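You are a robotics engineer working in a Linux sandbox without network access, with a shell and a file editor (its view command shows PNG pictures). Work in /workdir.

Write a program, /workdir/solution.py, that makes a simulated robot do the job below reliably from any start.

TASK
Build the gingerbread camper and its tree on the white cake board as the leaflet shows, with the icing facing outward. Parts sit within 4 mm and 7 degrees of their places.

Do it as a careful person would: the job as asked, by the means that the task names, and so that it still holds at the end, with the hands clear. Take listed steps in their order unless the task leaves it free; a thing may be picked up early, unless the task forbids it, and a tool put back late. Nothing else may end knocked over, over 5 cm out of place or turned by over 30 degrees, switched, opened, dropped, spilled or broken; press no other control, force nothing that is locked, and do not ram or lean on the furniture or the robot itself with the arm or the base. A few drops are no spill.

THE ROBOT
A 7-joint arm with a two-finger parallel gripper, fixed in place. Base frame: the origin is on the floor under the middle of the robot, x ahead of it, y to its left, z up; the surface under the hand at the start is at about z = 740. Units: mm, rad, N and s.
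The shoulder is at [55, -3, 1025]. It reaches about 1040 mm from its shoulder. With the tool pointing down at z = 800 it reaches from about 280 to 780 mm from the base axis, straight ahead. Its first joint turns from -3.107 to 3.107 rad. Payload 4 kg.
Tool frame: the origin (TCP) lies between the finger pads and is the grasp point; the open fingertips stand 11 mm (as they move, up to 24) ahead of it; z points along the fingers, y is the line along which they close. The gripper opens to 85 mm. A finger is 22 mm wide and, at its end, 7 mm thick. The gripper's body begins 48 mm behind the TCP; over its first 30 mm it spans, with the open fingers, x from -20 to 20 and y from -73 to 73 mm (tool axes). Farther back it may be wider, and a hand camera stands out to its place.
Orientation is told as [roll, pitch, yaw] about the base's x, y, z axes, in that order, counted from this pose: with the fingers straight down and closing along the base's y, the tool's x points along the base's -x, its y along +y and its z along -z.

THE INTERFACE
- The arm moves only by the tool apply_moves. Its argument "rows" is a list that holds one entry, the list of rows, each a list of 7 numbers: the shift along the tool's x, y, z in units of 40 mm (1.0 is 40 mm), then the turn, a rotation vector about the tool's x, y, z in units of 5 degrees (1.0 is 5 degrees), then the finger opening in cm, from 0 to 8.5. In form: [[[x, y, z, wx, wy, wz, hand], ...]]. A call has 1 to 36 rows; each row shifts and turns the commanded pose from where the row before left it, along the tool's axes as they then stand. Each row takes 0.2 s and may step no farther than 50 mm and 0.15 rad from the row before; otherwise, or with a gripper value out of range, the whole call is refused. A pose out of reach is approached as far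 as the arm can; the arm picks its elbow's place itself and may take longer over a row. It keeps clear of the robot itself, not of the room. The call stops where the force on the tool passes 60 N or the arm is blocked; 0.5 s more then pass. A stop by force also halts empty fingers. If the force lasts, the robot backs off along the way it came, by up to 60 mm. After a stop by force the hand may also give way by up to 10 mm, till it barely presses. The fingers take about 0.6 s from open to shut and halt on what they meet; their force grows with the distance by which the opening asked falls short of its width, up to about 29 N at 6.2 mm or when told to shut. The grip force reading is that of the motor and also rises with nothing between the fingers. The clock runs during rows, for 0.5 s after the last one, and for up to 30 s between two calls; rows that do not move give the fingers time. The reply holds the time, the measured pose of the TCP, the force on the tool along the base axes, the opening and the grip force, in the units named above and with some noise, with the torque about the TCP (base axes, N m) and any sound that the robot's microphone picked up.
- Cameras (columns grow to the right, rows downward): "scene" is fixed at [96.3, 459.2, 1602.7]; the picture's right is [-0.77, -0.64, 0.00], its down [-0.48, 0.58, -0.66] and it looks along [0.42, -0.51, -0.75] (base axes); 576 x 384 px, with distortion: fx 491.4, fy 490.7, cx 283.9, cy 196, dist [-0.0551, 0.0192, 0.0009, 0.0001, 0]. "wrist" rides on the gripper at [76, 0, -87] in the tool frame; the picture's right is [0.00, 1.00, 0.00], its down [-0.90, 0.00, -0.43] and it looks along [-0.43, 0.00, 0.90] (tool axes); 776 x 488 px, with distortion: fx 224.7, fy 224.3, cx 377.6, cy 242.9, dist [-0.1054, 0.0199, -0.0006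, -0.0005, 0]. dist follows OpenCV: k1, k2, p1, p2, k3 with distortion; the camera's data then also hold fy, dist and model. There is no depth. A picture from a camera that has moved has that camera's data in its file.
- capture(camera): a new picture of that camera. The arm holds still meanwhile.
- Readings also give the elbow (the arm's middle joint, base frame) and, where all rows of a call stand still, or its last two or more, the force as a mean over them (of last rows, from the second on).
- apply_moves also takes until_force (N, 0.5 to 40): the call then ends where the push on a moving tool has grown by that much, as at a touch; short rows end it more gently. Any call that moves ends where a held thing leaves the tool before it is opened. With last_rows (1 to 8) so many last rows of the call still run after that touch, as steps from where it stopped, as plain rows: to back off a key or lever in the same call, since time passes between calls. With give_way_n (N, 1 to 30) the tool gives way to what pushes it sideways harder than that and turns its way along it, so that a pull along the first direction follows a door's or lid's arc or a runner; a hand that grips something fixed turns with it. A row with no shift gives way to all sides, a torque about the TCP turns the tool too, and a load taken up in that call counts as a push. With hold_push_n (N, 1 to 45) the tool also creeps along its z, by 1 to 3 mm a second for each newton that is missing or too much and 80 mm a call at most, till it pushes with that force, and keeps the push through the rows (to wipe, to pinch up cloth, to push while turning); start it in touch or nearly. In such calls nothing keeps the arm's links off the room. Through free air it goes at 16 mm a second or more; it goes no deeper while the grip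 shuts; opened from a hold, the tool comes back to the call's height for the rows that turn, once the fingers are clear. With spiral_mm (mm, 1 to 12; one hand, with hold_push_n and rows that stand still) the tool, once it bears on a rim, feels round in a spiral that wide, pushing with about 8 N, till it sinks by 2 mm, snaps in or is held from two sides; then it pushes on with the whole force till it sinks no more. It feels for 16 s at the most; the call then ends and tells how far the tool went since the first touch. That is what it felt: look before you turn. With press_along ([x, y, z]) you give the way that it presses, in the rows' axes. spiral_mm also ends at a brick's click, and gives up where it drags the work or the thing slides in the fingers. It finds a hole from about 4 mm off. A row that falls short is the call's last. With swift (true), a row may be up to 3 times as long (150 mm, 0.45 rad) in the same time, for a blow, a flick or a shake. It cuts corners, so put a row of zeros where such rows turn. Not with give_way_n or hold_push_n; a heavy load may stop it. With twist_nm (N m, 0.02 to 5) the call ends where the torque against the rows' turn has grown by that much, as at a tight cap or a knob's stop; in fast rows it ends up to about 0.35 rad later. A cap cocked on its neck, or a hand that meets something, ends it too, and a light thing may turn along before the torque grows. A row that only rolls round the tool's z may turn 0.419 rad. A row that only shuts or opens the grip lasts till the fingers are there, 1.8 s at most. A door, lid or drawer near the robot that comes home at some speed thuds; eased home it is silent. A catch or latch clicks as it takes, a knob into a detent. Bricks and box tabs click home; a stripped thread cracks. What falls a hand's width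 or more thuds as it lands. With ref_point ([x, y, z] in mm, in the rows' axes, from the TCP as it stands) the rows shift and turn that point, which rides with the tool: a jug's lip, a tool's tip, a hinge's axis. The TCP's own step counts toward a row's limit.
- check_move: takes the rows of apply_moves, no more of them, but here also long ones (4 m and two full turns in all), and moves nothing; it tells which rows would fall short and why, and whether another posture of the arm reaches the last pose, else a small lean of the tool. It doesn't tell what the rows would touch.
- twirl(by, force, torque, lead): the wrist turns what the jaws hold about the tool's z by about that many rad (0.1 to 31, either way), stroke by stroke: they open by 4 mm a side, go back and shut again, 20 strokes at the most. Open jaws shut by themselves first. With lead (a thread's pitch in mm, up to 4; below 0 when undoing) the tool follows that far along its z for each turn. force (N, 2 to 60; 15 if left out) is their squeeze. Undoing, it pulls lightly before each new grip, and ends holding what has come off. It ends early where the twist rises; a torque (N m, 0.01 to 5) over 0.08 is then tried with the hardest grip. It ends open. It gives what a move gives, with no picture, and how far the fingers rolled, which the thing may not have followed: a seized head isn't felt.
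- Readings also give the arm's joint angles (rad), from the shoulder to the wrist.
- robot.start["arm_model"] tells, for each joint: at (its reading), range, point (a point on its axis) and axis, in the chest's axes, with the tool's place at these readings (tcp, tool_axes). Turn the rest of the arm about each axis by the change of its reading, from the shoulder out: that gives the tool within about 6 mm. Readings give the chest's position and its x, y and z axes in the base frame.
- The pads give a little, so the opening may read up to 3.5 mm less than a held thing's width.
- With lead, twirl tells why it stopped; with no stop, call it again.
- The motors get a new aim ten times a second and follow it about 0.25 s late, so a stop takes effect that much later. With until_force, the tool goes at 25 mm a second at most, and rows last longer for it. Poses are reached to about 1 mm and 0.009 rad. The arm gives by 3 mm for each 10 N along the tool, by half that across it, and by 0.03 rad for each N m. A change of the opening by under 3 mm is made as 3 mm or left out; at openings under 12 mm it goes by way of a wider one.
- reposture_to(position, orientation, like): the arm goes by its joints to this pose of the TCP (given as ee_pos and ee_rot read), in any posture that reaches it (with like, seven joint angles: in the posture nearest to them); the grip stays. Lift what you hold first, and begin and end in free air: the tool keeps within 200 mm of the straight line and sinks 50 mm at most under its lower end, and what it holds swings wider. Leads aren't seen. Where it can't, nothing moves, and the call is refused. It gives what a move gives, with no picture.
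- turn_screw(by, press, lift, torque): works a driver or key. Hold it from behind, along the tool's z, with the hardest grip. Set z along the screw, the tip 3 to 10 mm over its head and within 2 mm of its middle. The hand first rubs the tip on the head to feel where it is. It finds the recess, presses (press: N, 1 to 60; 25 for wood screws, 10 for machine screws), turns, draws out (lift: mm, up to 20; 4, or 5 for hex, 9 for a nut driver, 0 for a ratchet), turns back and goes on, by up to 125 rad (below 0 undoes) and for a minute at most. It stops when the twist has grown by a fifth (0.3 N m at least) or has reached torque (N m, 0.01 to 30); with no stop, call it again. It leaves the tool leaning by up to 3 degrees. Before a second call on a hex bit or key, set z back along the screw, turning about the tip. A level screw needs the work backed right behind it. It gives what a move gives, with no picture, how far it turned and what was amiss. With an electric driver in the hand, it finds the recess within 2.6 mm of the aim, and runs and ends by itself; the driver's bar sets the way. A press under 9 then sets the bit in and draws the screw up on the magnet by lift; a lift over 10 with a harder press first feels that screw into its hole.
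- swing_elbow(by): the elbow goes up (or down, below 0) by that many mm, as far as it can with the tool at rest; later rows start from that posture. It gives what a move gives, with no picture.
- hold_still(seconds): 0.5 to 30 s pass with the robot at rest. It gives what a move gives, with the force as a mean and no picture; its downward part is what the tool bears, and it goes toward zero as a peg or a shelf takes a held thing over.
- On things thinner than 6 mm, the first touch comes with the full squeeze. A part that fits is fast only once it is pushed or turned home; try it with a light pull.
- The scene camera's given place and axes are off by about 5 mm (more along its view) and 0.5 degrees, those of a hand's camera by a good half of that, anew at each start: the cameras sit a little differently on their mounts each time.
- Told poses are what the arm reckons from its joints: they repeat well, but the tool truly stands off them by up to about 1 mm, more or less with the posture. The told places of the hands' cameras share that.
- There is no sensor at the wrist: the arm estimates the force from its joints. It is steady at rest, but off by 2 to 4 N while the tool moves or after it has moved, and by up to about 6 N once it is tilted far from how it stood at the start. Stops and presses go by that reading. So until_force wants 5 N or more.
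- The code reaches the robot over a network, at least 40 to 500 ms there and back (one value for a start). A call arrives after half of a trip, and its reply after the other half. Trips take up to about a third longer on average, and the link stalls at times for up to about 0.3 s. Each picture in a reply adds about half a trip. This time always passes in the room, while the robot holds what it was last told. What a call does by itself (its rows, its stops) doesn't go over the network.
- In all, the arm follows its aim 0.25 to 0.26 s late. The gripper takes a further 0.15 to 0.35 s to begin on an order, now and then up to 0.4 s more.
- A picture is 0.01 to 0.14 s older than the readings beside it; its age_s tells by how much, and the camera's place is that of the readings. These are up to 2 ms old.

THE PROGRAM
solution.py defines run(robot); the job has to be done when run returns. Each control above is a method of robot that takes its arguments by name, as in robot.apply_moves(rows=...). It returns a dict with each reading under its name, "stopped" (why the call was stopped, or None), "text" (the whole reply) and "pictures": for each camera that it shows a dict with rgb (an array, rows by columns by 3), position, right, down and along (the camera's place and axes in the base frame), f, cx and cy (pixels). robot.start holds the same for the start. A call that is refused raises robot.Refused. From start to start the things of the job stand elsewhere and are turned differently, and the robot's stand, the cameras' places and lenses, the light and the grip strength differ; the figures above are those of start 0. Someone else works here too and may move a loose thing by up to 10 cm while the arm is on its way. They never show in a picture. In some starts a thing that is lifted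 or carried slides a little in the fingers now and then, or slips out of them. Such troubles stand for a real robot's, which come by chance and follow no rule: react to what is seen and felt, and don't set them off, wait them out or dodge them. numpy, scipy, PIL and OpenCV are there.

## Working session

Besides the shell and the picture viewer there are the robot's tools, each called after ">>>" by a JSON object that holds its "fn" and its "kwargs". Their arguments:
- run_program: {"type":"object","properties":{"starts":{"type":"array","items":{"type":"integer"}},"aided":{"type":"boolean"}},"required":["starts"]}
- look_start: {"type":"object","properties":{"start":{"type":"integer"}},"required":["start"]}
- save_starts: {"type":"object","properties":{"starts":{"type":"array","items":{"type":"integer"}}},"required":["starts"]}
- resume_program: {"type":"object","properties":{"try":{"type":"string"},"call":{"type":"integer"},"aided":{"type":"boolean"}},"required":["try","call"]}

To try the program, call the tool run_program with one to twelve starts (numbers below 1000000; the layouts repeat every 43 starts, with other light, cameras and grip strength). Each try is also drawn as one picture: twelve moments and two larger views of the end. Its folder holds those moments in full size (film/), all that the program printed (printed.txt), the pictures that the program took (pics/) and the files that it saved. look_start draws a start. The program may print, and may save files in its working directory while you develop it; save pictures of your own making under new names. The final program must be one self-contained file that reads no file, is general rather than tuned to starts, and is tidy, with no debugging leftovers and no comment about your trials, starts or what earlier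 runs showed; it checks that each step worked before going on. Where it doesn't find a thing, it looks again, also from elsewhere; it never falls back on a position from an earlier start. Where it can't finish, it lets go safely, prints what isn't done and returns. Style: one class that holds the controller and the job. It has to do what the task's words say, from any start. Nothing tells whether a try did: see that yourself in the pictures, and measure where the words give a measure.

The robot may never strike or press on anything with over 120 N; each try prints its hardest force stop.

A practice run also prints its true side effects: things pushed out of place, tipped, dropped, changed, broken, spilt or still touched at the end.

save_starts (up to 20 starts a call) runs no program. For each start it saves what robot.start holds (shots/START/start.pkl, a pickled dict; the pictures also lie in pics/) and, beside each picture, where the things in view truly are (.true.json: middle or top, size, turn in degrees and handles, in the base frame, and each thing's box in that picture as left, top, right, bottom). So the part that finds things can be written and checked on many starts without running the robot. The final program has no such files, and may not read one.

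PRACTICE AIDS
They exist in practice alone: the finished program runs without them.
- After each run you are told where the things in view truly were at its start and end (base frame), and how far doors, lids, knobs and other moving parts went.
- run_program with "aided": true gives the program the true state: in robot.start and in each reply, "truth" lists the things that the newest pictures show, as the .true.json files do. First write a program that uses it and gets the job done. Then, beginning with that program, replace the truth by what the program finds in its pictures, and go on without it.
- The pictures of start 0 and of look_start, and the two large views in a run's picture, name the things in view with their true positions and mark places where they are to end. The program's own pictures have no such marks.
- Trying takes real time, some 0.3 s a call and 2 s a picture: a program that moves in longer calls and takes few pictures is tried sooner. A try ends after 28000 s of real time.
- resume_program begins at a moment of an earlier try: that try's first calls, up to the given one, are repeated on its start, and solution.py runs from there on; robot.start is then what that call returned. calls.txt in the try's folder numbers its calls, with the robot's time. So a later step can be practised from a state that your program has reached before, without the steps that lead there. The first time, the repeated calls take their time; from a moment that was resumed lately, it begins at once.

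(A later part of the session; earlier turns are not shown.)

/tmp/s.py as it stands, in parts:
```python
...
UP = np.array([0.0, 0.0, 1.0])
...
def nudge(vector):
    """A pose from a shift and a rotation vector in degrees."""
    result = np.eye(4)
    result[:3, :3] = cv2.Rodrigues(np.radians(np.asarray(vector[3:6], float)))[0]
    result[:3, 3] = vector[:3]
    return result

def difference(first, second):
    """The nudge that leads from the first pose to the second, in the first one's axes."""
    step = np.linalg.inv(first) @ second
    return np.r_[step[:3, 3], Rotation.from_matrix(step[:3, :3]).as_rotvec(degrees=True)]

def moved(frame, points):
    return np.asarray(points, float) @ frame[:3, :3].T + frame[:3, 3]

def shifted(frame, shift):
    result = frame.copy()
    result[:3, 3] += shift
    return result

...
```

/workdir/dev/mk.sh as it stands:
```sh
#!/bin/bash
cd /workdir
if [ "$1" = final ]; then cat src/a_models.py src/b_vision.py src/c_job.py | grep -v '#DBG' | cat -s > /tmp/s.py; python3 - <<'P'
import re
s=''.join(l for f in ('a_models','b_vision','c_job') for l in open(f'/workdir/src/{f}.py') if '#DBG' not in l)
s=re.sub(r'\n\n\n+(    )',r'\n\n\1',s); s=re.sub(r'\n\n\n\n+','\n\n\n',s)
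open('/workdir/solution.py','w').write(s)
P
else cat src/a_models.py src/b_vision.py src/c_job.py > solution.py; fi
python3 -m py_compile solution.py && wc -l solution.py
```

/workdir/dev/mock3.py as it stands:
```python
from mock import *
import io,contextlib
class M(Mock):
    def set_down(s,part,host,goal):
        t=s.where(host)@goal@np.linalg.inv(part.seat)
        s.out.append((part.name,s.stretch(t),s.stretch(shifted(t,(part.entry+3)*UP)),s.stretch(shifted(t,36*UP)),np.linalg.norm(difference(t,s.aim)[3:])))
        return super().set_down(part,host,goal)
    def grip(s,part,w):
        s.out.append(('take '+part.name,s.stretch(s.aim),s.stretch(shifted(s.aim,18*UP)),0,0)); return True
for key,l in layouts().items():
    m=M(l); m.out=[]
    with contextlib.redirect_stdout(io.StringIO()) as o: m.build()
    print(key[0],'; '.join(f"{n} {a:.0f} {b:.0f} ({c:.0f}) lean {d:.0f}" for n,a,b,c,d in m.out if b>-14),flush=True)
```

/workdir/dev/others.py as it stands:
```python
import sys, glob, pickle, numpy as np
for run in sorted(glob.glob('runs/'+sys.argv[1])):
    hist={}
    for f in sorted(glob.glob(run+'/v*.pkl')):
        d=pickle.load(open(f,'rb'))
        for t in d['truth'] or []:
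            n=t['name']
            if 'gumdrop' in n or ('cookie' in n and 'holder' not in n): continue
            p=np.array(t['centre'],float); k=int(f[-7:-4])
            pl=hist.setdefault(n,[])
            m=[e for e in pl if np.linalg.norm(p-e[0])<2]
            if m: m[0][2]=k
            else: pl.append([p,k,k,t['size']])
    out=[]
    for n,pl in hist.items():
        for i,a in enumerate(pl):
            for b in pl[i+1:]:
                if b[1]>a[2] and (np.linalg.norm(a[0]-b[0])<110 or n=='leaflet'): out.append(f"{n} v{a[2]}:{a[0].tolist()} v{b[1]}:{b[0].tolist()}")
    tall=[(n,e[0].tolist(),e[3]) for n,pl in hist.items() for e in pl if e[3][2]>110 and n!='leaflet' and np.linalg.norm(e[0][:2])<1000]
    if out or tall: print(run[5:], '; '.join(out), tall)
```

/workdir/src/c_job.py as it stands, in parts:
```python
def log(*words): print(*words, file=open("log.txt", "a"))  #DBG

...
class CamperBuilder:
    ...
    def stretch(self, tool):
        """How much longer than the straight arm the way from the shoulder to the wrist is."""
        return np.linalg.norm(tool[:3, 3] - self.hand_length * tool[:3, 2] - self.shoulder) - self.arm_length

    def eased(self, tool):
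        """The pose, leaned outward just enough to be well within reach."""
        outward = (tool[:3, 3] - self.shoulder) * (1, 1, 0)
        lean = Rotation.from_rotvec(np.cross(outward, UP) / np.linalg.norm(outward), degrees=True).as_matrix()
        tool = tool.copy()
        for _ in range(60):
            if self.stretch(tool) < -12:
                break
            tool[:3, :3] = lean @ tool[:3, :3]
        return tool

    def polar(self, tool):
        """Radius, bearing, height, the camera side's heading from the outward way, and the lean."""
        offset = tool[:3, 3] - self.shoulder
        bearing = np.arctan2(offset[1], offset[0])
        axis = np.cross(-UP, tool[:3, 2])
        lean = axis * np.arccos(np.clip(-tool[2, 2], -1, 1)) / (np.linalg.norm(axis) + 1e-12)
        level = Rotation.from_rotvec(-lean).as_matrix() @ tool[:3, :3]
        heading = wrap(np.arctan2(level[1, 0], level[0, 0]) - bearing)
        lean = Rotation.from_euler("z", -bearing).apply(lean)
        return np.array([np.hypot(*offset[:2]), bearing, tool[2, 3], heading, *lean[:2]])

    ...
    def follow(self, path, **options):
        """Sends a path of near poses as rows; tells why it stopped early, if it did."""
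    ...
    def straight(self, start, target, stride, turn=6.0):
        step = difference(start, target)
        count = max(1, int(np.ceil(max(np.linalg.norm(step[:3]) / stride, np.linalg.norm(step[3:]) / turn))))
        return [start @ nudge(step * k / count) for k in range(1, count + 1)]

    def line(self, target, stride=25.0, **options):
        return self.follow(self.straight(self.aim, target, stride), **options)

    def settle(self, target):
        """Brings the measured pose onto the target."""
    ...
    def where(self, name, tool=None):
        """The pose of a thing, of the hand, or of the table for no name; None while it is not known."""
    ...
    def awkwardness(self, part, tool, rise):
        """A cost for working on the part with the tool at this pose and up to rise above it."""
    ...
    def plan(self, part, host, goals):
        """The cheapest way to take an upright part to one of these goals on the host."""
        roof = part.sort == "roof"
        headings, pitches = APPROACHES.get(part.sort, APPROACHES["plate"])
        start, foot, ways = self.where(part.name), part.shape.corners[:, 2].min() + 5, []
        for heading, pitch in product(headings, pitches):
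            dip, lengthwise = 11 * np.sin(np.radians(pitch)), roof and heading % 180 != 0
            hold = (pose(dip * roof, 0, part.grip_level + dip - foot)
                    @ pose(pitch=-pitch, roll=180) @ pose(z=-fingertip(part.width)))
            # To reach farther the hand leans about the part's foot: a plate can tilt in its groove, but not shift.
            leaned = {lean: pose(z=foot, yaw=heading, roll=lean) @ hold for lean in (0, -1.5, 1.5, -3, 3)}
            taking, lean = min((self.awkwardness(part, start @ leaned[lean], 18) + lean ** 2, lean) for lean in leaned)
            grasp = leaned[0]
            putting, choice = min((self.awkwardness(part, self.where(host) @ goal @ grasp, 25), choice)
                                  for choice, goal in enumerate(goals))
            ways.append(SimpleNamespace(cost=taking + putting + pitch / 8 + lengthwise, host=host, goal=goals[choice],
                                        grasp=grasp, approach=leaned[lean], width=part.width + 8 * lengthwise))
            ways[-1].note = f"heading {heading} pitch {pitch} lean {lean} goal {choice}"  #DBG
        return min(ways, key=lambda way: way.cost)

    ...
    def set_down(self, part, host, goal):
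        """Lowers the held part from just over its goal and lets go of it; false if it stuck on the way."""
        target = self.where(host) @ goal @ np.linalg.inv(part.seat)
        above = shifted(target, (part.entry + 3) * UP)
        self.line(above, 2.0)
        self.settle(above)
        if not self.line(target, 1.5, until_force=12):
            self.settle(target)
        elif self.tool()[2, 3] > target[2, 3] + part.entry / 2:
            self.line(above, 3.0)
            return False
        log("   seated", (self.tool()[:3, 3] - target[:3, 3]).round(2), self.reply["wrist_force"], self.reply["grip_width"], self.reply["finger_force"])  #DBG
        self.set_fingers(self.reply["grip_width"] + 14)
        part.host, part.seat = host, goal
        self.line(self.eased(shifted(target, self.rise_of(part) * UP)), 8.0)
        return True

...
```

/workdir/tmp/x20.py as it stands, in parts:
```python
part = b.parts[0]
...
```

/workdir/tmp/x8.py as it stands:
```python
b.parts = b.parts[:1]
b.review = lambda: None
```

>>> {"fn": "resume_program", "kwargs": {"try": "055_start113", "call": 418, "aided": true}}

```text
start 113: the program ran to its end; ended at 800 s after 12 calls; force stops 0; side effects: gb tree tip is still touched; picture: runs/057_start113/film.png
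truly, at the start (base frame, mm): slotted cake board middle [446.0, -541.0, 751.0], turned -38.0 degrees; door side cookie middle [593.0, -185.0, 801.0], turned -164.0 degrees; window side cookie middle [613.0, -257.0, 801.0], turned 16.0 degrees; end wall cookie middle [680.0, -317.0, 793.0], turned -164.0 degrees; chocolate wheel cookie middle [199.0, -623.0, 771.0], turned -131.0 degrees; end wall cookie middle [587.0, -343.0, 793.0], turned -164.0 degrees; chocolate wheel cookie middle [139.0, -692.0, 771.0], turned -131.0 degrees; roof cookie middle [310.0, -838.0, 751.0], turned 61.0 degrees; red gumdrop middle [99.0, -669.0, 772.0], turned -131.0 degrees; green gumdrop middle [171.0, -586.0, 772.0], turned -131.0 degrees; yellow gumdrop middle [135.0, -628.0, 772.0], turned -131.0 degrees; forked tree cookie middle [241.0, -659.0, 792.0], turned -131.0 degrees; pointed tree cookie middle [181.0, -728.0, 796.0], turned -131.0 degrees; small cookie holder middle [177.0, -664.0, 751.0], turned -131.0 degrees
truly, at the end (base frame, mm): slotted cake board middle [446.0, -541.0, 751.0], turned -38.0 degrees; door side cookie middle [394.0, -547.0, 801.0], turned -38.0 degrees; window side cookie middle [441.0, -489.0, 801.0], turned 142.0 degrees; end wall cookie middle [466.0, -557.0, 793.0], turned 51.0 degrees; end wall cookie middle [368.0, -480.0, 793.0], turned -128.0 degrees; chocolate wheel cookie middle [367.0, -546.0, 771.0], turned 142.0 degrees; roof cookie middle [418.0, -518.0, 855.0], turned -39.0 degrees; red gumdrop middle [379.0, -487.0, 861.0], turned -98.0 degrees; green gumdrop middle [443.0, -566.0, 861.0], turned -129.0 degrees; yellow gumdrop middle [471.0, -532.0, 861.0], turned -99.0 degrees; forked tree cookie middle [519.0, -600.0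, 792.0], turned -38.0 degrees; pointed tree cookie middle [521.0, -601.0, 845.0], turned -127.0 degrees; leaflet middle [683.0, -711.0, 873.0], turned -133.0 degrees; large cookie holder middle [613.0, -257.0, 751.0], turned -164.0 degrees; small cookie holder middle [177.0, -664.0, 751.0], turned -131.0 degrees
above stretch 18.1 got -0.5 tcp [-0.   0.8  0. ] rot [3.3 0.8 1.8] foot [ 4.3 -4.4  0.4] elbow 0.038 [0.7, 0.4, 1.3]
settled stretch 18.1 got -0.4 tcp [-2.4  2.2 -0.4] rot [2.8 0.5 1.1] foot [ 1.2 -1.8 -0.1] elbow 0.049 [1.1, 2.2, -0.1]
[-0.  -1.6  0.4 -2.1 -0.5 -1.2]
65.625 stretch 15.9 got -4.2 tcp [-1.8  2.  -0.6] rot [3.2 0.8 1.4] foot [ 2.2 -2.8 -0.3] elbow 0.199 [1.0, 1.1, 1.3]
56.25 stretch 13.9 got -5.1 tcp [-1.5  1.1 -1.5] rot [3.1 0.8 1.4] foot [ 2.3 -3.6 -1.2] elbow 0.234 [0.5, 1.6, 2.7]
46.875 stretch 11.9 got -9.0 tcp [-1.4  0.8 -1.5] rot [3.5 1.  1.6] foot [ 2.8 -4.7 -1. ] elbow 0.321 [0.9, 0.7, 0.9]
37.5 stretch 10.1 got -12.2 tcp [-1.2  0.4 -1.4] rot [3.8 1.2 1.8] foot [ 3.3 -5.8 -0.9] elbow 0.37 [1.0, 1.0, 1.5]
28.125 stretch 8.3 got -14.7 tcp [-0.4 -0.2 -0.6] rot [4.2 1.  2. ] foot [ 4.9 -6.6 -0.1] elbow 0.398 [-0.7, 0.5, 5.3]
18.75 stretch 6.7 got -18.0 tcp [ 0.2 -0.1 -0.9] rot [4.5 1.1 2.3] foot [ 5.9 -7.1 -0.3] elbow 0.45 [1.0, 1.4, 4.9]
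9.375 stretch 5.2 got -19.1 tcp [ 1.  -1.  -1.9] rot [4.6 1.2 2.3] foot [ 6.7 -8.3 -1.2] elbow 0.456 [0.5, 1.8, 4.6]
0.0 stretch 3.8 got -22.3 tcp [ 0.7 -2.2 -1.9] rot [5.1 1.4 2.1] foot [  6.7 -10.   -1.1] elbow 0.501 [0.1, 3.6, 6.8]
```

```bash
cd /workdir; python - <<'E'
p='src/c_job.py'
s=open(p).read()
a=s.index('    def eased(self, tool):'); b=s.index('    def polar(self, tool):')
s=s[:a]+'''    def eased(self, tool, pivot=None, margin=12.0):
        """The pose, leaned outward about its TCP or a pivot just enough to be this far within reach."""
        pivot = tool[:3, 3] if pivot is None else pivot
        outward = (pivot - self.shoulder) * (1, 1, 0)
        axis = np.cross(outward, UP) / np.linalg.norm(outward)
        for _ in range(30):
            excess = self.stretch(tool) + margin
            if excess < 0.2:
                break
            tool = nudge([*pivot, *axis * min(2.0, excess / 7)]) @ shifted(tool, -pivot)
        return tool

'''+s[b:]
s=s.replace('''        target = self.where(host) @ goal @ np.linalg.inv(part.seat)
        above = shifted(target, (part.entry + 3) * UP)
        self.line(above, 2.0)
        self.settle(above)
        if not self.line(target, 1.5, until_force=12):
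            self.settle(target)
''','''        # At the limit of its reach the hand leans about the mouth of the slot, so that the part still finds it.
        frame = self.where(host) @ goal
        mouth = moved(frame, (part.shape.corners[:, 2].min() + part.entry) * UP)
        path = [self.eased(shifted(frame @ np.linalg.inv(part.seat), rise * UP), mouth, 3.0)
                for rise in np.linspace(part.entry + 3, 0, int(part.entry / 1.5) + 3)]
        above, target = path[0], path[-1]
        self.line(above, 2.0)
        self.settle(above)
        if not self.follow(path[1:], until_force=12):
            self.settle(target)
''')
s=s.replace('''            putting, choice = min((self.awkwardness(part, self.where(host) @ goal @ grasp, 25), choice)
                                  for choice, goal in enumerate(goals))
''','''            putting, choice = min((self.awkwardness(part, self.where(host) @ goal @ grasp, max(25, part.entry)), choice)
                                  for choice, goal in enumerate(goals))
''')
open(p,'w').write(s)
E
awk 'length>120 && !/#DBG/' src/c_job.py; grep -n "def settle" -A12 src/c_job.py
```

```text
149:    def settle(self, target):
150-        """Brings the measured pose onto the target."""
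151-        for _ in range(3):
152-            error = difference(self.tool(), target)
153-            if np.linalg.norm(error[:3]) < 0.45 and np.linalg.norm(error[3:]) < 0.3:
154-                break
155-            wanted = self.aim @ nudge(0.8 * error)
156-            self.line(wanted, 4.0)
157-            self.aim = self.aim @ nudge(0.5 * difference(self.aim, target))
158-
159-    def clear_height(self):
160-        """The TCP height at which the hand and what it holds pass over everything."""
161-        hang = fingertip(0)
```

```bash
cd /workdir; python - <<'E'
p='src/c_job.py'
s=open(p).read()
a=s.index('        path = [self.eased(shifted(frame @ np.linalg.inv(part.seat)'); b=s.index('            self.settle(target)\n        elif self.tool()')
s=s[:a]+'''        above, halfway, target = (self.eased(shifted(frame @ np.linalg.inv(part.seat), rise * UP), mouth, 3.0)
                                  for rise in np.linspace(part.entry + 3, 0, 3))
        self.line(above, 2.0)
        self.settle(above)
        log("   above", difference(above, self.tool()).round(2), round(self.stretch(above)))  #DBG
        if not self.follow(self.straight(self.aim, halfway, 1.5) + self.straight(halfway, target, 1.5), until_force=12):
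            log("   down", difference(target, self.tool()).round(2), self.reply["wrist_force"])  #DBG
'''+s[b:]
open(p,'w').write(s)
E
awk 'length>120 && !/#DBG/' src/c_job.py; sed -n '/def set_down/,/return True/p' src/c_job.py; python dev/mkres.py 055_start113 100 tmp/x8.py; sed -n '/STEP forked/,/STEP pointed/p' runs/055_start113/log.txt | cut -c1-120
```

```text
    def set_down(self, part, host, goal):
        """Lowers the held part from just over its goal and lets go of it; false if it stuck on the way."""
        # At the limit of its reach the hand leans about the mouth of the slot, so that the part still finds it.
        frame = self.where(host) @ goal
        mouth = moved(frame, (part.shape.corners[:, 2].min() + part.entry) * UP)
        above, halfway, target = (self.eased(shifted(frame @ np.linalg.inv(part.seat), rise * UP), mouth, 3.0)
                                  for rise in np.linspace(part.entry + 3, 0, 3))
        self.line(above, 2.0)
        self.settle(above)
        log("   above", difference(above, self.tool()).round(2), round(self.stretch(above)))  #DBG
        if not self.follow(self.straight(self.aim, halfway, 1.5) + self.straight(halfway, target, 1.5), until_force=12):
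            log("   down", difference(target, self.tool()).round(2), self.reply["wrist_force"])  #DBG
            self.settle(target)
        elif self.tool()[2, 3] > target[2, 3] + part.entry / 2:
            self.line(above, 3.0)
            return False
        log("   seated", (self.tool()[:3, 3] - target[:3, 3]).round(2), self.reply["wrist_force"], self.reply["grip_width"], self.reply["finger_force"])  #DBG
        self.set_fingers(self.reply["grip_width"] + 14)
        part.host, part.seat = host, goal
        self.line(self.eased(shifted(target, self.rise_of(part) * UP)), 8.0)
        return True
1425 solution.py
step forked tree call 399 (if no scene pictures were taken) 110 110
STEP forked tree 686.1
   plan forked tree: cost 1.5 cake board heading 0 pitch 10 lean 0 goal 0
   v94 fit small holder: [-0.07  0.14 -0.04] +-[0.12 0.09 0.09] share 0.88 n 359 colour 0.92 area 22148 least 0.83
   v94 fit forked tree: [-0.41 -0.34] +-[0.36 0.18] share 0.79 n 67 colour 0.75 area 598 least 0.60
   v95 fit small holder: [-0.21 -0.1  -0.07] +-[0.11 0.07 0.07] share 0.89 n 355 colour 0.92 area 28974 least 0.86
   v95 fit forked tree: [-0.44  0.05] +-[0.32 0.16] share 0.80 n 70 colour 0.79 area 825 least 0.76
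   v96 fit forked tree: [-0.37 -0.28] +-[0.28 0.12] share 0.72 n 52 colour 0.78 area 1696 least 0.49
   aside [-0.4  -0.69 -0.07 -0.2   0.2  -0.17]
   grip asked 6.55 gap 6.8 force 1.0 [1.2, 1.0, 2.6]
   grip asked 6.20 gap 6.8 force 2.2 [1.4, 1.0, 2.4]
   closed 6.8 2.1 [1.4, 1.1, 2.6] [ 0.01 -0.95 -0.81 -0.2   0.2  -0.17]
   lifted 6.8 2.6 [2.1, 1.1, -0.7]
   v97 fit cake board: [ 0.66  0.61 -0.05] +-[0.19 0.18 0.12] share 0.88 n 241 colour 0.84 area 10065 least 0.75
   v98 fit cake board: [ 0.08 -0.3   0.03] +-[0.14 0.2  0.12] share 0.96 n 187 colour 0.82 area 17709 least 0.87
   v99 fit cake board: [-0.28  0.11 -0.01] +-[0.1  0.19 0.1 ] share 0.91 n 201 colour 0.76 area 19993 least 0.83
   seated [ 0.44 -0.04 -0.12] [0.3, 0.8, 2.6] 6.8 1.9
   v100 fit forked tree: [-0.47  0.25 -0.82  0.13 -0.64 -0.05] +-[0.53 0.63 2.53 0.53 1.01 0.8 ] share 0.91 n 70 colour 
STEP pointed tree 742.7
```

```bash
cd /workdir; printf 'b.parts = b.parts[1:]\nb.review = lambda: None\n' > tmp/x21.py; python dev/mkres.py 055_start113 100 tmp/x21.py
```

```text
1425 solution.py
step forked tree call 399 (if no scene pictures were taken) 110 110
```

>>> {"fn": "resume_program", "kwargs": {"try": "055_start113", "call": 399, "aided": true}}

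```text
start 113: the program ran to its end; ended at 803 s after 33 calls; force stops 0; side effects: none; picture: runs/058_start113/film.png
truly, at the start (base frame, mm): slotted cake board middle [446.0, -541.0, 751.0], turned -38.0 degrees; door side cookie middle [593.0, -185.0, 801.0], turned -164.0 degrees; window side cookie middle [613.0, -257.0, 801.0], turned 16.0 degrees; end wall cookie middle [680.0, -317.0, 793.0], turned -164.0 degrees; chocolate wheel cookie middle [199.0, -623.0, 771.0], turned -131.0 degrees; end wall cookie middle [587.0, -343.0, 793.0], turned -164.0 degrees; chocolate wheel cookie middle [139.0, -692.0, 771.0], turned -131.0 degrees; roof cookie middle [310.0, -838.0, 751.0], turned 61.0 degrees; red gumdrop middle [99.0, -669.0, 772.0], turned -131.0 degrees; green gumdrop middle [171.0, -586.0, 772.0], turned -131.0 degrees; yellow gumdrop middle [135.0, -628.0, 772.0], turned -131.0 degrees; forked tree cookie middle [241.0, -659.0, 792.0], turned -131.0 degrees; pointed tree cookie middle [181.0, -728.0, 796.0], turned -131.0 degrees; small cookie holder middle [177.0, -664.0, 751.0], turned -131.0 degrees
truly, at the end (base frame, mm): slotted cake board middle [446.0, -541.0, 751.0], turned -38.0 degrees; door side cookie middle [394.0, -547.0, 801.0], turned -38.0 degrees; window side cookie middle [441.0, -489.0, 801.0], turned 142.0 degrees; end wall cookie middle [466.0, -557.0, 793.0], turned 51.0 degrees; end wall cookie middle [368.0, -480.0, 793.0], turned -128.0 degrees; chocolate wheel cookie middle [367.0, -546.0, 771.0], turned 142.0 degrees; roof cookie middle [418.0, -518.0, 855.0], turned -39.0 degrees; red gumdrop middle [379.0, -487.0, 861.0], turned -98.0 degrees; green gumdrop middle [443.0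, -566.0, 861.0], turned -129.0 degrees; yellow gumdrop middle [471.0, -532.0, 861.0], turned -99.0 degrees; forked tree cookie middle [519.0, -599.0, 792.0], turned -39.0 degrees; pointed tree cookie middle [519.0, -599.0, 809.0], turned -129.0 degrees; leaflet middle [683.0, -711.0, 873.0], turned -133.0 degrees; large cookie holder middle [613.0, -257.0, 751.0], turned -164.0 degrees; small cookie holder middle [177.0, -664.0, 751.0], turned -131.0 degrees
The camper and its tree are built.
```

```bash
cd /workdir; cut -c1-150 runs/058_start113/log.txt
```

```text
STEP pointed tree 742.7
   plan pointed tree: cost 478.5 cake board heading 0 pitch 30 lean 0 goal 1
   v1 fit small holder: [0.57 0.48 0.06] +-[0.16 0.2  0.17] share 0.84 n 202 colour 0.92 area 10696 least 0.75
   v1 fit pointed tree: [0.02 0.34] +-[0.97 0.2 ] share 0.57 n 42 colour 0.78 area 447 least 0.25
   v2 fit small holder: [-0.04 -0.21 -0.04] +-[0.15 0.15 0.13] share 0.81 n 194 colour 0.92 area 12483 least 0.76
   v2 fit pointed tree: [-0.56  0.33] +-[0.57 0.2 ] share 0.51 n 36 colour 0.80 area 547 least 0.54
   v3 fit pointed tree: [-0.38 -0.21] +-[0.46 0.13] share 0.64 n 45 colour 0.83 area 872 least 0.44
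   aside [-0.78  0.86  0.3   0.1  -0.48 -0.08]
   grip asked 6.55 gap 7.1 force 2.1 [1.2, 0.9, 1.2]
   closed 7.1 2.6 [1.3, 0.8, 1.5] [-0.67  0.51  0.13  0.1  -0.48 -0.08]
   lifted 6.8 2.5 [-0.4, 1.5, -0.9]
   v4 fit cake board: [-0.42 -0.58 -0.02] +-[0.09 0.07 0.06] share 0.92 n 815 colour 0.78 area 19403 least 0.86
   v5 fit cake board: [-0.13  0.17  0.01] +-[0.09 0.07 0.05] share 0.89 n 845 colour 0.78 area 23203 least 0.80
   v6 fit cake board: [ 0.2  -0.06 -0.01] +-[0.08 0.06 0.05] share 0.87 n 854 colour 0.77 area 27142 least 0.76
   above [ 0.04 -0.03 -0.79 -0.05 -0.16  0.06] -3
   down [ 1.21  0.72 -0.16  0.08  0.28  0.01] [1.0, 1.4, 1.7]
   seated [-0.07 -0.19  0.13] [1.1, 0.5, 2.5] 6.8 3.0
   v7 fit pointed tree: [-0.67  0.4   0.55  0.78  0.31  0.22] +-[0.49 0.33 2.39 0.31 0.86 0.53] share 0.93 n 63 colour 0.78 area 628 least 0.74
STEP review 0
```

```bash
cd /workdir; dev/mk.sh; cd dev; python mock3.py | awk 'NF>1'; python mock.py | awk '{for(i=1;i<=NF;i++) if($i=="min" && $(i+1)<45) print}'
```

```text
1425 solution.py
17 take rear wall -8 -5 (0) lean 0; take front wall -12 -10 (0) lean 0
26 take rear wall -15 -13 (0) lean 0; take front wall -15 -13 (0) lean 0
27 pointed tree 3 17 (9) lean 6
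4 [793.  -2.] min 36 t 282 rear wall pick 36 
5 [ 662. -561.] min 38 t 274 roof pick 38 
6 [ 691. -581.] min 38 t 281 roof reach_for/pick 38; roof pick 39; roof travel/reach_for/pick 43; roof travel/carry 43 
16 [ 769. -210.] min 29 t 277 roof pick 29; roof travel/carry 43 
17 [ 607. -668.] min 20 t 299 roof pick 20; roof travel/carry 40 
20 [ 615. -539.] min 29 t 304 roof travel/carry 29; roof pick 43 
```

>>> {"fn": "run_program", "kwargs": {"starts": [189,112,156,191,176,188], "aided": true}}

```text
start 189: the program ran to its end; ended at 699 s after 449 calls; force stops 0; side effects: none; picture: runs/059_start189/film.png
truly, at the start (base frame, mm): slotted cake board middle [435.0, -393.0, 751.0], turned -29.0 degrees; door side cookie middle [609.0, -222.0, 801.0], turned -124.0 degrees; window side cookie middle [671.0, -264.0, 801.0], turned 56.0 degrees; end wall cookie middle [760.0, -266.0, 793.0], turned -124.0 degrees; chocolate wheel cookie middle [212.0, -517.0, 771.0], turned -145.0 degrees; end wall cookie middle [706.0, -346.0, 793.0], turned -124.0 degrees; chocolate wheel cookie middle [136.0, -569.0, 771.0], turned -145.0 degrees; roof cookie middle [363.0, -644.0, 751.0], turned 67.0 degrees; red gumdrop middle [103.0, -537.0, 772.0], turned -145.0 degrees; green gumdrop middle [194.0, -475.0, 772.0], turned -145.0 degrees; yellow gumdrop middle [148.0, -506.0, 772.0], turned -145.0 degrees; forked tree cookie middle [243.0, -562.0, 792.0], turned -145.0 degrees; pointed tree cookie middle [167.0, -614.0, 796.0], turned -145.0 degrees; large cookie holder middle [671.0, -264.0, 751.0], turned -124.0 degrees
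truly, at the end (base frame, mm): slotted cake board middle [435.0, -393.0, 751.0], turned -29.0 degrees; door side cookie middle [385.0, -408.0, 801.0], turned -28.0 degrees; window side cookie middle [421.0, -343.0, 801.0], turned 152.0 degrees; end wall cookie middle [348.0, -345.0, 793.0], turned -119.0 degrees; chocolate wheel cookie middle [358.0, -411.0, 771.0], turned 151.0 degrees; roof cookie middle [402.0, -375.0, 855.0], turned -29.0 degrees; red gumdrop middle [358.0, -350.0, 861.0], turned -118.0 degrees; green gumdrop middle [435.0, -418.0, 861.0], turned -119.0 degrees; yellow gumdrop middle [456.0, -380.0, 861.0], turned -119.0 degrees; forked tree cookie middle [517.0, -438.0, 792.0], turned -28.0 degrees; pointed tree cookie middle [517.0, -437.0, 809.0], turned -118.0 degrees; large cookie holder middle [671.0, -264.0, 751.0], turned -124.0 degrees; leaflet middle [607.0, -668.0, 873.0], turned -135.0 degrees; small cookie holder middle [180.0, -551.0, 751.0], turned -145.0 degrees
The camper and its tree are built.

start 112: the program ran to its end; ended at 634 s after 399 calls; force stops 0; side effects: none; picture: runs/059_start112/film.png
truly, at the start (base frame, mm): slotted cake board middle [489.0, -385.0, 751.0], turned -28.0 degrees; door side cookie middle [641.0, -151.0, 801.0], turned -121.0 degrees; window side cookie middle [705.0, -190.0, 801.0], turned 59.0 degrees; end wall cookie middle [794.0, -188.0, 793.0], turned -121.0 degrees; chocolate wheel cookie middle [242.0, -456.0, 771.0], turned -134.0 degrees; end wall cookie middle [744.0, -270.0, 793.0], turned -121.0 degrees; chocolate wheel cookie middle [178.0, -522.0, 771.0], turned -134.0 degrees; roof cookie middle [338.0, -623.0, 751.0], turned 35.0 degrees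; red gumdrop middle [139.0, -497.0, 772.0], turned -134.0 degrees; green gumdrop middle [216.0, -418.0, 772.0], turned -134.0 degrees; yellow gumdrop middle [177.0, -458.0, 772.0], turned -134.0 degrees; forked tree cookie middle [281.0, -495.0, 792.0], turned -134.0 degrees; pointed tree cookie middle [217.0, -561.0, 796.0], turned -134.0 degrees; small cookie holder middle [217.0, -496.0, 751.0], turned -134.0 degrees
truly, at the end (base frame, mm): slotted cake board middle [489.0, -385.0, 751.0], turned -28.0 degrees; door side cookie middle [439.0, -400.0, 801.0], turned -28.0 degrees; window side cookie middle [475.0, -335.0, 801.0], turned 151.0 degrees; chocolate wheel cookie middle [462.0, -310.0, 771.0], turned 152.0 degrees; roof cookie middle [457.0, -367.0, 855.0], turned -29.0 degrees; red gumdrop middle [413.0, -342.0, 861.0], turned -119.0 degrees; green gumdrop middle [490.0, -410.0, 861.0], turned -89.0 degrees; yellow gumdrop middle [512.0, -372.0, 861.0], turned -89.0 degrees; forked tree cookie middle [571.0, -430.0, 792.0], turned -29.0 degrees; pointed tree cookie middle [571.0, -430.0, 809.0], turned -118.0 degrees; large cookie holder middle [705.0, -190.0, 751.0], turned -121.0 degrees; leaflet middle [701.0, -633.0, 873.0], turned -146.0 degrees; small cookie holder middle [217.0, -496.0, 751.0], turned -134.0 degrees
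The camper and its tree are built.

start 156: the program ran to its end; ended at 537 s after 297 calls; force stops 0; side effects: none; picture: runs/059_start156/film.png
truly, at the start (base frame, mm): slotted cake board middle [446.0, -541.0, 751.0], turned -38.0 degrees; door side cookie middle [593.0, -185.0, 801.0], turned -164.0 degrees; window side cookie middle [613.0, -258.0, 801.0], turned 16.0 degrees; end wall cookie middle [680.0, -317.0, 793.0], turned -164.0 degrees; chocolate wheel cookie middle [199.0, -623.0, 771.0], turned -131.0 degrees; end wall cookie middle [587.0, -343.0, 793.0], turned -164.0 degrees; chocolate wheel cookie middle [139.0, -692.0, 771.0], turned -131.0 degrees; roof cookie middle [310.0, -838.0, 751.0], turned 61.0 degrees; red gumdrop middle [99.0, -670.0, 772.0], turned -131.0 degrees; green gumdrop middle [171.0, -586.0, 772.0], turned -131.0 degrees; yellow gumdrop middle [135.0, -628.0, 772.0], turned -131.0 degrees; forked tree cookie middle [241.0, -659.0, 792.0], turned -131.0 degrees; pointed tree cookie middle [180.0, -728.0, 796.0], turned -131.0 degrees; large cookie holder middle [613.0, -258.0, 751.0], turned -164.0 degrees; small cookie holder middle [176.0, -664.0, 751.0], turned -131.0 degrees
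truly, at the end (base frame, mm): slotted cake board middle [446.0, -541.0, 751.0], turned -38.0 degrees; door side cookie middle [393.0, -547.0, 801.0], turned -38.0 degrees; window side cookie middle [440.0, -489.0, 801.0], turned 142.0 degrees; end wall cookie middle [465.0, -557.0, 793.0], turned 52.0 degrees; chocolate wheel cookie middle [433.0, -464.0, 771.0], turned 142.0 degrees; end wall cookie middle [368.0, -480.0, 793.0], turned -128.0 degrees; chocolate wheel cookie middle [367.0, -545.0, 771.0], turned 142.0 degrees; roof cookie middle [461.0, -390.0, 763.0], turned -38.0 degrees; red gumdrop middle [99.0, -670.0, 772.0], turned -131.0 degrees; green gumdrop middle [171.0, -586.0, 772.0], turned -131.0 degrees; yellow gumdrop middle [135.0, -628.0, 772.0], turned -131.0 degrees; forked tree cookie middle [241.0, -659.0, 792.0], turned -131.0 degrees; pointed tree cookie middle [180.0, -728.0, 796.0], turned -131.0 degrees
Stopped: the cake board was not found.
Not done: roof, yellow gumdrop, green gumdrop, red gumdrop, forked tree, pointed tree.

start 191: the program ran to its end; ended at 650 s after 418 calls; force stops 0; side effects: none; picture: runs/059_start191/film.png
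truly, at the start (base frame, mm): slotted cake board middle [287.0, -540.0, 751.0], turned -61.0 degrees; door side cookie middle [501.0, -236.0, 801.0], turned -140.0 degrees; window side cookie middle [549.0, -293.0, 801.0], turned 40.0 degrees; end wall cookie middle [634.0, -320.0, 793.0], turned -140.0 degrees; chocolate wheel cookie middle [83.0, -617.0, 771.0], turned -126.0 degrees; end wall cookie middle [561.0, -381.0, 793.0], turned -140.0 degrees; chocolate wheel cookie middle [30.0, -692.0, 771.0], turned -126.0 degrees; roof cookie middle [250.0, -836.0, 751.0], turned -108.0 degrees; red gumdrop middle [-12.0, -673.0, 772.0], turned -126.0 degrees; green gumdrop middle [52.0, -583.0, 772.0], turned -126.0 degrees; yellow gumdrop middle [20.0, -628.0, 772.0], turned -126.0 degrees; forked tree cookie middle [128.0, -649.0, 792.0], turned -126.0 degrees; pointed tree cookie middle [75.0, -724.0, 796.0], turned -126.0 degrees; large cookie holder middle [549.0, -293.0, 751.0], turned -140.0 degrees; camping bowl middle [675.0, -166.0, 764.0], turned -135.0 degrees; camping bowl middle [679.0, -21.0, 764.0], turned -135.0 degrees
truly, at the end (base frame, mm): slotted cake board middle [287.0, -540.0, 751.0], turned -61.0 degrees; door side cookie middle [236.0, -525.0, 801.0], turned -61.0 degrees; window side cookie middle [301.0, -490.0, 801.0], turned 119.0 degrees; end wall cookie middle [239.0, -454.0, 793.0], turned -151.0 degrees; chocolate wheel cookie middle [212.0, -514.0, 771.0], turned 119.0 degrees; roof cookie middle [270.0, -509.0, 855.0], turned -61.0 degrees; red gumdrop middle [246.0, -465.0, 861.0], turned -90.0 degrees; green gumdrop middle [275.0, -563.0, 861.0], turned -90.0 degrees; yellow gumdrop middle [314.0, -542.0, 861.0],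 turned -90.0 degrees; forked tree cookie middle [332.0, -622.0, 792.0], turned -61.0 degrees; pointed tree cookie middle [332.0, -621.0, 809.0], turned -151.0 degrees; leaflet middle [610.0, -720.0, 873.0], turned -141.0 degrees; small cookie holder middle [65.0, -660.0, 751.0], turned -126.0 degrees; large cookie holder middle [549.0, -293.0, 751.0], turned -140.0 degrees
The camper and its tree are built.

start 176: the program ran to its end; ended at 701 s after 425 calls; force stops 0; side effects: none; picture: runs/059_start176/film.png
truly, at the start (base frame, mm): slotted cake board middle [500.0, -84.0, 751.0], turned -82.0 degrees; door side cookie middle [430.0, 212.0, 801.0], turned -77.0 degrees; window side cookie middle [503.0, 229.0, 801.0], turned 103.0 degrees; end wall cookie middle [565.0, 293.0, 793.0], turned -77.0 degrees; chocolate wheel cookie middle [360.0, -341.0, 771.0], turned -86.0 degrees; end wall cookie middle [587.0, 199.0, 793.0], turned -77.0 degrees; chocolate wheel cookie middle [367.0, -432.0, 771.0], turned -86.0 degrees; roof cookie middle [562.0, -353.0, 751.0], turned 2.0 degrees; red gumdrop middle [323.0, -445.0, 772.0], turned -86.0 degrees; green gumdrop middle [315.0, -335.0, 772.0], turned -86.0 degrees; yellow gumdrop middle [319.0, -390.0, 772.0], turned -86.0 degrees; forked tree cookie middle [415.0, -336.0, 792.0], turned -86.0 degrees; pointed tree cookie middle [422.0, -428.0, 796.0], turned -86.0 degrees; small cookie holder middle [374.0, -386.0, 751.0], turned -86.0 degrees; leaflet middle [793.0, -2.0, 873.0], turned -90.0 degrees
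truly, at the end (base frame, mm): slotted cake board middle [500.0, -84.0, 751.0], turned -82.0 degrees; door side cookie middle [458.0, -53.0, 801.0], turned -82.0 degrees; window side cookie middle [531.0, -43.0, 801.0], turned 98.0 degrees; end wall cookie middle [504.0, -109.0, 793.0], turned 8.0 degrees; chocolate wheel cookie middle [439.0, -34.0, 771.0], turned -82.0 degrees; roof cookie middle [495.0, -48.0, 855.0], turned -82.0 degrees; red gumdrop middle [488.0, 1.0, 861.0], turned -21.0 degrees; green gumdrop middle [481.0, -101.0, 861.0], turned -52.0 degrees; yellow gumdrop middle [525.0, -95.0, 861.0], turned -50.0 degrees; forked tree cookie middle [513.0, -177.0, 792.0], turned -82.0 degrees; pointed tree cookie middle [513.0, -177.0, 809.0], turned 8.0 degrees; leaflet middle [828.0, -6.0, 873.0], turned -87.0 degrees; large cookie holder middle [503.0, 229.0, 751.0], turned -77.0 degrees; small cookie holder middle [374.0, -386.0, 751.0], turned -86.0 degrees
The camper and its tree are built.

start 188: the program ran to its end; ended at 698 s after 417 calls; force stops 0; side effects: none; picture: runs/059_start188/film.png
truly, at the start (base frame, mm): slotted cake board middle [517.0, -146.0, 751.0], turned -103.0 degrees; door side cookie middle [513.0, 161.0, 801.0], turned -100.0 degrees; window side cookie middle [587.0, 148.0, 801.0], turned 80.0 degrees; end wall cookie middle [669.0, 182.0, 793.0], turned -100.0 degrees; chocolate wheel cookie middle [389.0, -399.0, 771.0], turned -94.0 degrees; end wall cookie middle [652.0, 87.0, 793.0], turned -100.0 degrees; chocolate wheel cookie middle [383.0, -491.0, 771.0], turned -94.0 degrees; roof cookie middle [581.0, -492.0, 751.0], turned 178.0 degrees; red gumdrop middle [337.0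, -497.0, 772.0], turned -94.0 degrees; green gumdrop middle [344.0, -387.0, 772.0], turned -94.0 degrees; yellow gumdrop middle [341.0, -442.0, 772.0], turned -94.0 degrees; forked tree cookie middle [444.0, -403.0, 792.0], turned -94.0 degrees; pointed tree cookie middle [437.0, -494.0, 796.0], turned -94.0 degrees; small cookie holder middle [396.0, -446.0, 751.0], turned -94.0 degrees; leaflet middle [769.0, -210.0, 873.0], turned -91.0 degrees
truly, at the end (base frame, mm): slotted cake board middle [517.0, -146.0, 751.0], turned -103.0 degrees; door side cookie middle [490.0, -101.0, 801.0], turned -103.0 degrees; window side cookie middle [562.0, -118.0, 801.0], turned 77.0 degrees; end wall cookie middle [511.0, -170.0, 793.0], turned -13.0 degrees; chocolate wheel cookie middle [479.0, -76.0, 771.0], turned -103.0 degrees; roof cookie middle [525.0, -110.0, 855.0], turned -103.0 degrees; red gumdrop middle [537.0, -61.0, 861.0], turned -43.0 degrees; green gumdrop middle [493.0, -154.0, 861.0], turned -42.0 degrees; yellow gumdrop middle [536.0, -164.0, 861.0], turned -42.0 degrees; forked tree cookie middle [496.0, -237.0, 792.0], turned -103.0 degrees; pointed tree cookie middle [497.0, -237.0, 809.0], turned -13.0 degrees; leaflet middle [769.0, -210.0, 873.0], turned -91.0 degrees; large cookie holder middle [587.0, 148.0, 751.0], turned -100.0 degrees; small cookie holder middle [396.0, -446.0, 751.0], turned -94.0 degrees
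The camper and its tree are built.
```

```bash
cd /workdir; python dev/judge.py '059_*' | cut -c1-260; python dev/others.py '059*'
```

```text
059_start112 OK worst 2.3 closings 20 maxF 5.6 views 100
059_start156 BAD roof off 164 yaw 0 tilt 14; yellow off 360 yaw 0 tilt 0; green off 287 yaw 0 tilt 0; red gum off 345 yaw 0 tilt 0; forked off 285 yaw 87 tilt 0; pointed off 363 yaw 3 tilt 0 worst 363.5 closings 16 maxF 7.9 views 77
     [roof] lag [-78.7  30.9   0.1   0.4   0.2 -42.1] ['out of reach, approached as far as the arm can: row 29 (row 29: joint 6, 7 at its end (1 is at the shoulder); short by 10.0 mm
     [roof] lag [-78.5  30.9 -14.2   0.4   0.2 -42.1] ['out of reach, approached as far as the arm can: row 1 (row 1: joint 7 at its end (1 is at the shoulder); short by 13.0 mm and 
     [roof] lag [-78.   31.2  -5.4   0.2   0.5 -41.4] ['out of reach, approached as far as the arm can: row 2 (row 2: joint 6, 7 at its end (1 is at the shoulder); short by 12.0 mm a
     [roof] lag [-76.9  32.  -40.1   0.2   0.5 -41.4] ['out of reach, approached as far as the arm can: row 1 (row 1: joint 6, 7 at its end (1 is at the shoulder); short by 13.0 mm a
     [roof] lag [-74.9  32.2 -39.7   0.7   0.2 -40.9] ['out of reach, approached as far as the arm can: row 2 (row 2: joint 6, 7 at its end (1 is at the shoulder); short by 3.0 mm an
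     [roof] lag [-90.7  34.  -47.7   0.8   0.3 -49.1] ['out of reach, approached as far as the arm can: row 1 (row 1: joint 6, 7 at its end (1 is at the shoulder); short by 4.0 mm an
     [roof] lag [-107.5   57.   -60.8    1.1    0.3  -63. ] ['out of reach, approached as far as the arm can: row 1 (row 1: joint 6, 7 at its end (1 is at the shoulder); short by 4.0
     [roof] lag [-110.4   59.9  -61.8    1.1    0.4  -65.8] ['out of reach, approached as far as the arm can: row 1 (row 1: joint 6, 7 at its end (1 is at the shoulder); short by 4.0
     [roof] lag [-105.4   86.   -63.7    2.6    1.5  -70.7] ['out of reach, approached as far as the arm can: row 2 (row 2: joint 6, 7 at its end (1 is at the shoulder); short by 4.0
     [roof] lag [-109.2   65.2  -58.2    2.4    1.5  -64.9] ['out of reach, approached as far as the arm can: row 1 (row 1: joint 7 at its end (1 is at the shoulder); short by 4.0 mm
059_start176 OK worst 1.8 closings 22 maxF 7.6 views 109
     [roof] stopped: stopped in row 6: the held thing left the tool; the commanded pose is now the measured one [ 0.1  0.2 -0.1 -0.2 -0.   0. ] [-1.2, -0.7, -0.7] 0.0
     [roof] LOST
     [roof] PICK FAILED
     in-hand: [(63, 'roof', [-0.2, -0.0, 6.4], 0)]
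059_start188 OK worst 1.4 closings 21 maxF 5.3 views 100
059_start189 OK worst 1.3 closings 22 maxF 4.8 views 113
     [red gumdrop] NOTE survey [ 357.3 -351.6  860.2] tilt 5 toward 99 misfit 0.96
059_start191 OK worst 1.9 closings 23 maxF 4.0 views 100
059_start176 leaflet v7:[793.0, -2.0, 873.0] v9:[806.0, -6.0, 873.0]; leaflet v7:[793.0, -2.0, 873.0] v10:[828.0, -6.0, 873.0]; leaflet v9:[806.0, -6.0, 873.0] v10:[828.0, -6.0, 873.0] []
```

```bash
cd /workdir; sed -n '/STEP roof/,$p' runs/059_start156/log.txt | cut -c1-330 | head -50
```

```text
STEP roof 342.1
   plan roof: cost 6.9 large holder heading 180 pitch 54 lean 0 goal 16
   v50 fit roof: [ 0.02 -0.29  0.18] +-[0.13 0.14 0.18] share 0.85 n 361 colour 0.82 area 9382 least 0.72
   v51 fit roof: [ 0.66  0.19 -0.08] +-[0.1  0.11 0.12] share 0.77 n 281 colour 0.82 area 13980 least 0.60
   v52 fit roof: [-0.18 -0.24] +-[0.11 0.09] share 0.73 n 296 colour 0.78 area 18999 least 0.63
   aside [-0.2   0.2  -0.24  0.13  0.2  -0.18]
   grip asked 25.55 gap 26.1 force 0.9 [0.9, 0.2, 0.0]
   grip asked 24.20 gap 26.1 force 7.3 [0.9, -0.2, -1.2]
   closed 26.1 7.3 [0.9, -0.2, -1.2] [-0.04 -0.08  0.84 -0.1  -0.32 -0.01]
   lifted 26.1 6.5 [0.1, 1.1, -1.5]
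   v53 fit roof: [-1.19  0.38  0.19  0.88  0.06] +-[0.31 0.09 0.29 0.33 0.17] share 0.79 n 291 colour 0.78 area 16528 least 0.51
   v54 fit roof: [ 2.46  0.11  0.83 -2.89 -0.04] +-[0.33 0.09 0.3  0.34 0.18] share 0.85 n 312 colour 0.75 area 16432 least 0.66
   v54 fit large holder: [ 0.36 -0.    0.01] +-[ 3.71 10.    3.42] share 1.00 n 5 colour 0.94 area 110 least 1.00
   v55 fit large holder: [ 0.73 -0.55 -0.06] +-[0.12 0.12 0.09] share 0.90 n 267 colour 0.96 area 25528 least 0.84
   v56 fit roof: [ 0.04 -0.02  0.49 -0.02 -0.04] +-[0.34 0.09 0.29 0.32 0.17] share 0.80 n 296 colour 0.76 area 16398 least 0.53
   v56 fit large holder: [0. 0. 0.] +-[10. 10.  5.] share 0.00 n 0 colour 0.00 area 0 least 0.00
   v57 fit roof: [-0.49  0.01 -0.65  0.66  0.01] +-[0.3  0.08 0.26 0.29 0.17] share 0.82 n 308 colour 0.75 area 16504 least 0.58
   v57 fit large holder: [-0.63 -0.39 -0.01] +-[0.16 0.14 0.09] share 0.98 n 124 colour 0.94 area 8304 least 0.95
   v58 fit roof: [-0.34 -0.06  0.27  0.25  0.  ] +-[0.32 0.09 0.28 0.31 0.17] share 0.81 n 303 colour 0.74 area 16473 least 0.48
   v58 fit large holder: [0.24 0.06 0.05] +-[0.14 0.12 0.09] share 0.98 n 170 colour 0.94 area 14494 least 0.98
   above [ 0.17  0.12  0.03  0.17 -0.07 -0.01] -390
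   down [ 1.    0.31 -0.18  0.19 -0.12  0.06] [1.1, 0.9, 1.0]
   seated [0.06 0.24 0.12] [0.9, 0.2, 1.1] 26.1 7.3
   v59 fit roof: [ 1.15 -0.2  -1.55 -0.11  1.34  0.14] +-[0.17 0.12 0.63 0.48 0.55 0.12] share 0.78 n 299 colour 0.84 area 14196 least 0.58
   plan roof: cost 1.6 cake board heading 270 pitch 0 lean 0 goal 0
   v60 fit large holder: [ 0.41 -0.74  0.09] +-[0.08 0.08 0.08] share 0.90 n 861 colour 0.82 area 28609 least 0.87
   v60 fit roof: [ 0.55 -0.    0.01] +-[0.09 0.08 0.1 ] share 0.92 n 621 colour 0.72 area 11591 least 0.89
   v61 fit large holder: [-0.67  0.48 -0.04] +-[0.06 0.06 0.06] share 0.79 n 818 colour 0.83 area 54339 least 0.65
   v61 fit roof: [ 0.29 -0.04  0.03] +-[0.08 0.06 0.08] share 0.79 n 584 colour 0.73 area 21143 least 0.72
   v62 fit roof: [-0.11  0.08] +-[0.07 0.05] share 0.82 n 574 colour 0.65 area 26942 least 0.77
   aside [-0.67  0.29  0.37 -0.   -0.    0.4 ]
   grip asked 33.55 gap 33.9 force 1.3 [-0.6, 1.0, 0.3]
   grip asked 32.20 gap 33.9 force 7.9 [-0.6, 0.8, 0.0]
   closed 33.9 7.9 [-0.6, 0.8, 0.0] [-0.67  0.19  0.57 -0.06  0.    0.4 ]
   lifted 33.9 7.2 [0.1, 0.1, -0.7]
   v63 fit roof: [ 0.04  0.21  0.13 -0.2   0.18] +-[0.07 0.07 0.11 0.17 0.07] share 0.79 n 570 colour 0.71 area 26531 least 0.76
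   lag [-78.7  30.9   0.1   0.4   0.2 -42.1] ['out of reach, approached as far as the arm can: row 29 (row 29: joint 6, 7 at its end (1 is at the shoulder); short by 10.0 mm and 0.105 rad)'] [-0.344, 1.393, 2.023, 1.204, 1.581, -2.046, -3.054]
   lag [-78.5  30.9 -14.2   0.4   0.2 -42.1] ['out of reach, approached as far as the arm can: row 1 (row 1: joint 7 at its end (1 is at the shoulder); short by 13.0 mm and 0.105 rad)'] [-0.328, 1.349, 1.943, 1.204, 1.653, -1.984, -3.054]
   v64 fit roof: [-0.05  0.12 -0.08  0.22  0.04] +-[0.07 0.07 0.11 0.18 0.07] share 0.85 n 595 colour 0.80 area 26550 least 0.78
   v64 fit cake board: [-0.36  0.37  0.14] +-[0.1  0.05 0.05] share 0.88 n 688 colour 0.78 area 41202 least 0.81
   lag [-78.   31.2  -5.4   0.2   0.5 -41.4] ['out of reach, approached as far as the arm can: row 2 (row 2: joint 6, 7 at its end (1 is at the shoulder); short by 12.0 mm and 0.105 rad)'] [-0.347, 1.382, 2.025, 1.194, 1.588, -2.053, -3.063]
   lag [-76.9  32.  -40.1   0.2   0.5 -41.4] ['out of reach, approached as far as the arm can: row 1 (row 1: joint 6, 7 at its end (1 is at the shoulder); short by 13.0 mm and 0.105 rad)'] [-0.347, 1.384, 2.025, 1.199, 1.59, -2.051, -3.06]
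   v65 fit roof: [-0.01 -0.01  0.05  0.02  0.  ] +-[0.07 0.08 0.11 0.18 0.07] share 0.83 n 568 colour 0.81 area 26538 least 0.77
   v65 fit cake board: [-0.26 -0.06 -0.01] +-[0.1  0.05 0.05] share 0.89 n 691 colour 0.80 area 40080 least 0.79
   lag [-74.9  32.2 -39.7   0.7   0.2 -40.9] ['out of reach, approached as far as the arm can: row 2 (row 2: joint 6, 7 at its end (1 is at the shoulder); short by 3.0 mm and 0.017 rad)'] [-0.353, 1.382, 2.019, 1.208, 1.587, -2.047, -3.06]
   lag [-90.7  34.  -47.7   0.8   0.3 -49.1] ['out of reach, approached as far as the arm can: row 1 (row 1: joint 6, 7 at its end (1 is at the shoulder); short by 4.0 mm and 0.035 rad)'] [-0.351, 1.382, 2.019, 1.208, 1.587, -2.047, -3.058]
   lag [-107.5   57.   -60.8    1.1    0.3  -63. ] ['out of reach, approached as far as the arm can: row 1 (row 1: joint 6, 7 at its end (1 is at the shoulder); short by 4.0 mm and 0.035 rad)'] [-0.351, 1.382, 2.018, 1.208, 1.587, -2.047, -3.058]
   lag [-110.4   59.9  -61.8    1.1    0.4  -65.8] ['out of reach, approached as far as the arm can: row 1 (row 1: joint 6, 7 at its end (1 is at the shoulder); short by 4.0 mm and 0.035 rad)'] [-0.351, 1.386, 2.018, 1.211, 1.587, -2.046, -3.056]
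   above [-74.24  32.51 -37.94   0.62   0.24 -40.91] -84
   down [-73.1   33.65 -36.84   1.41   0.71 -39.54] [-0.2, 0.1, -0.6]
```

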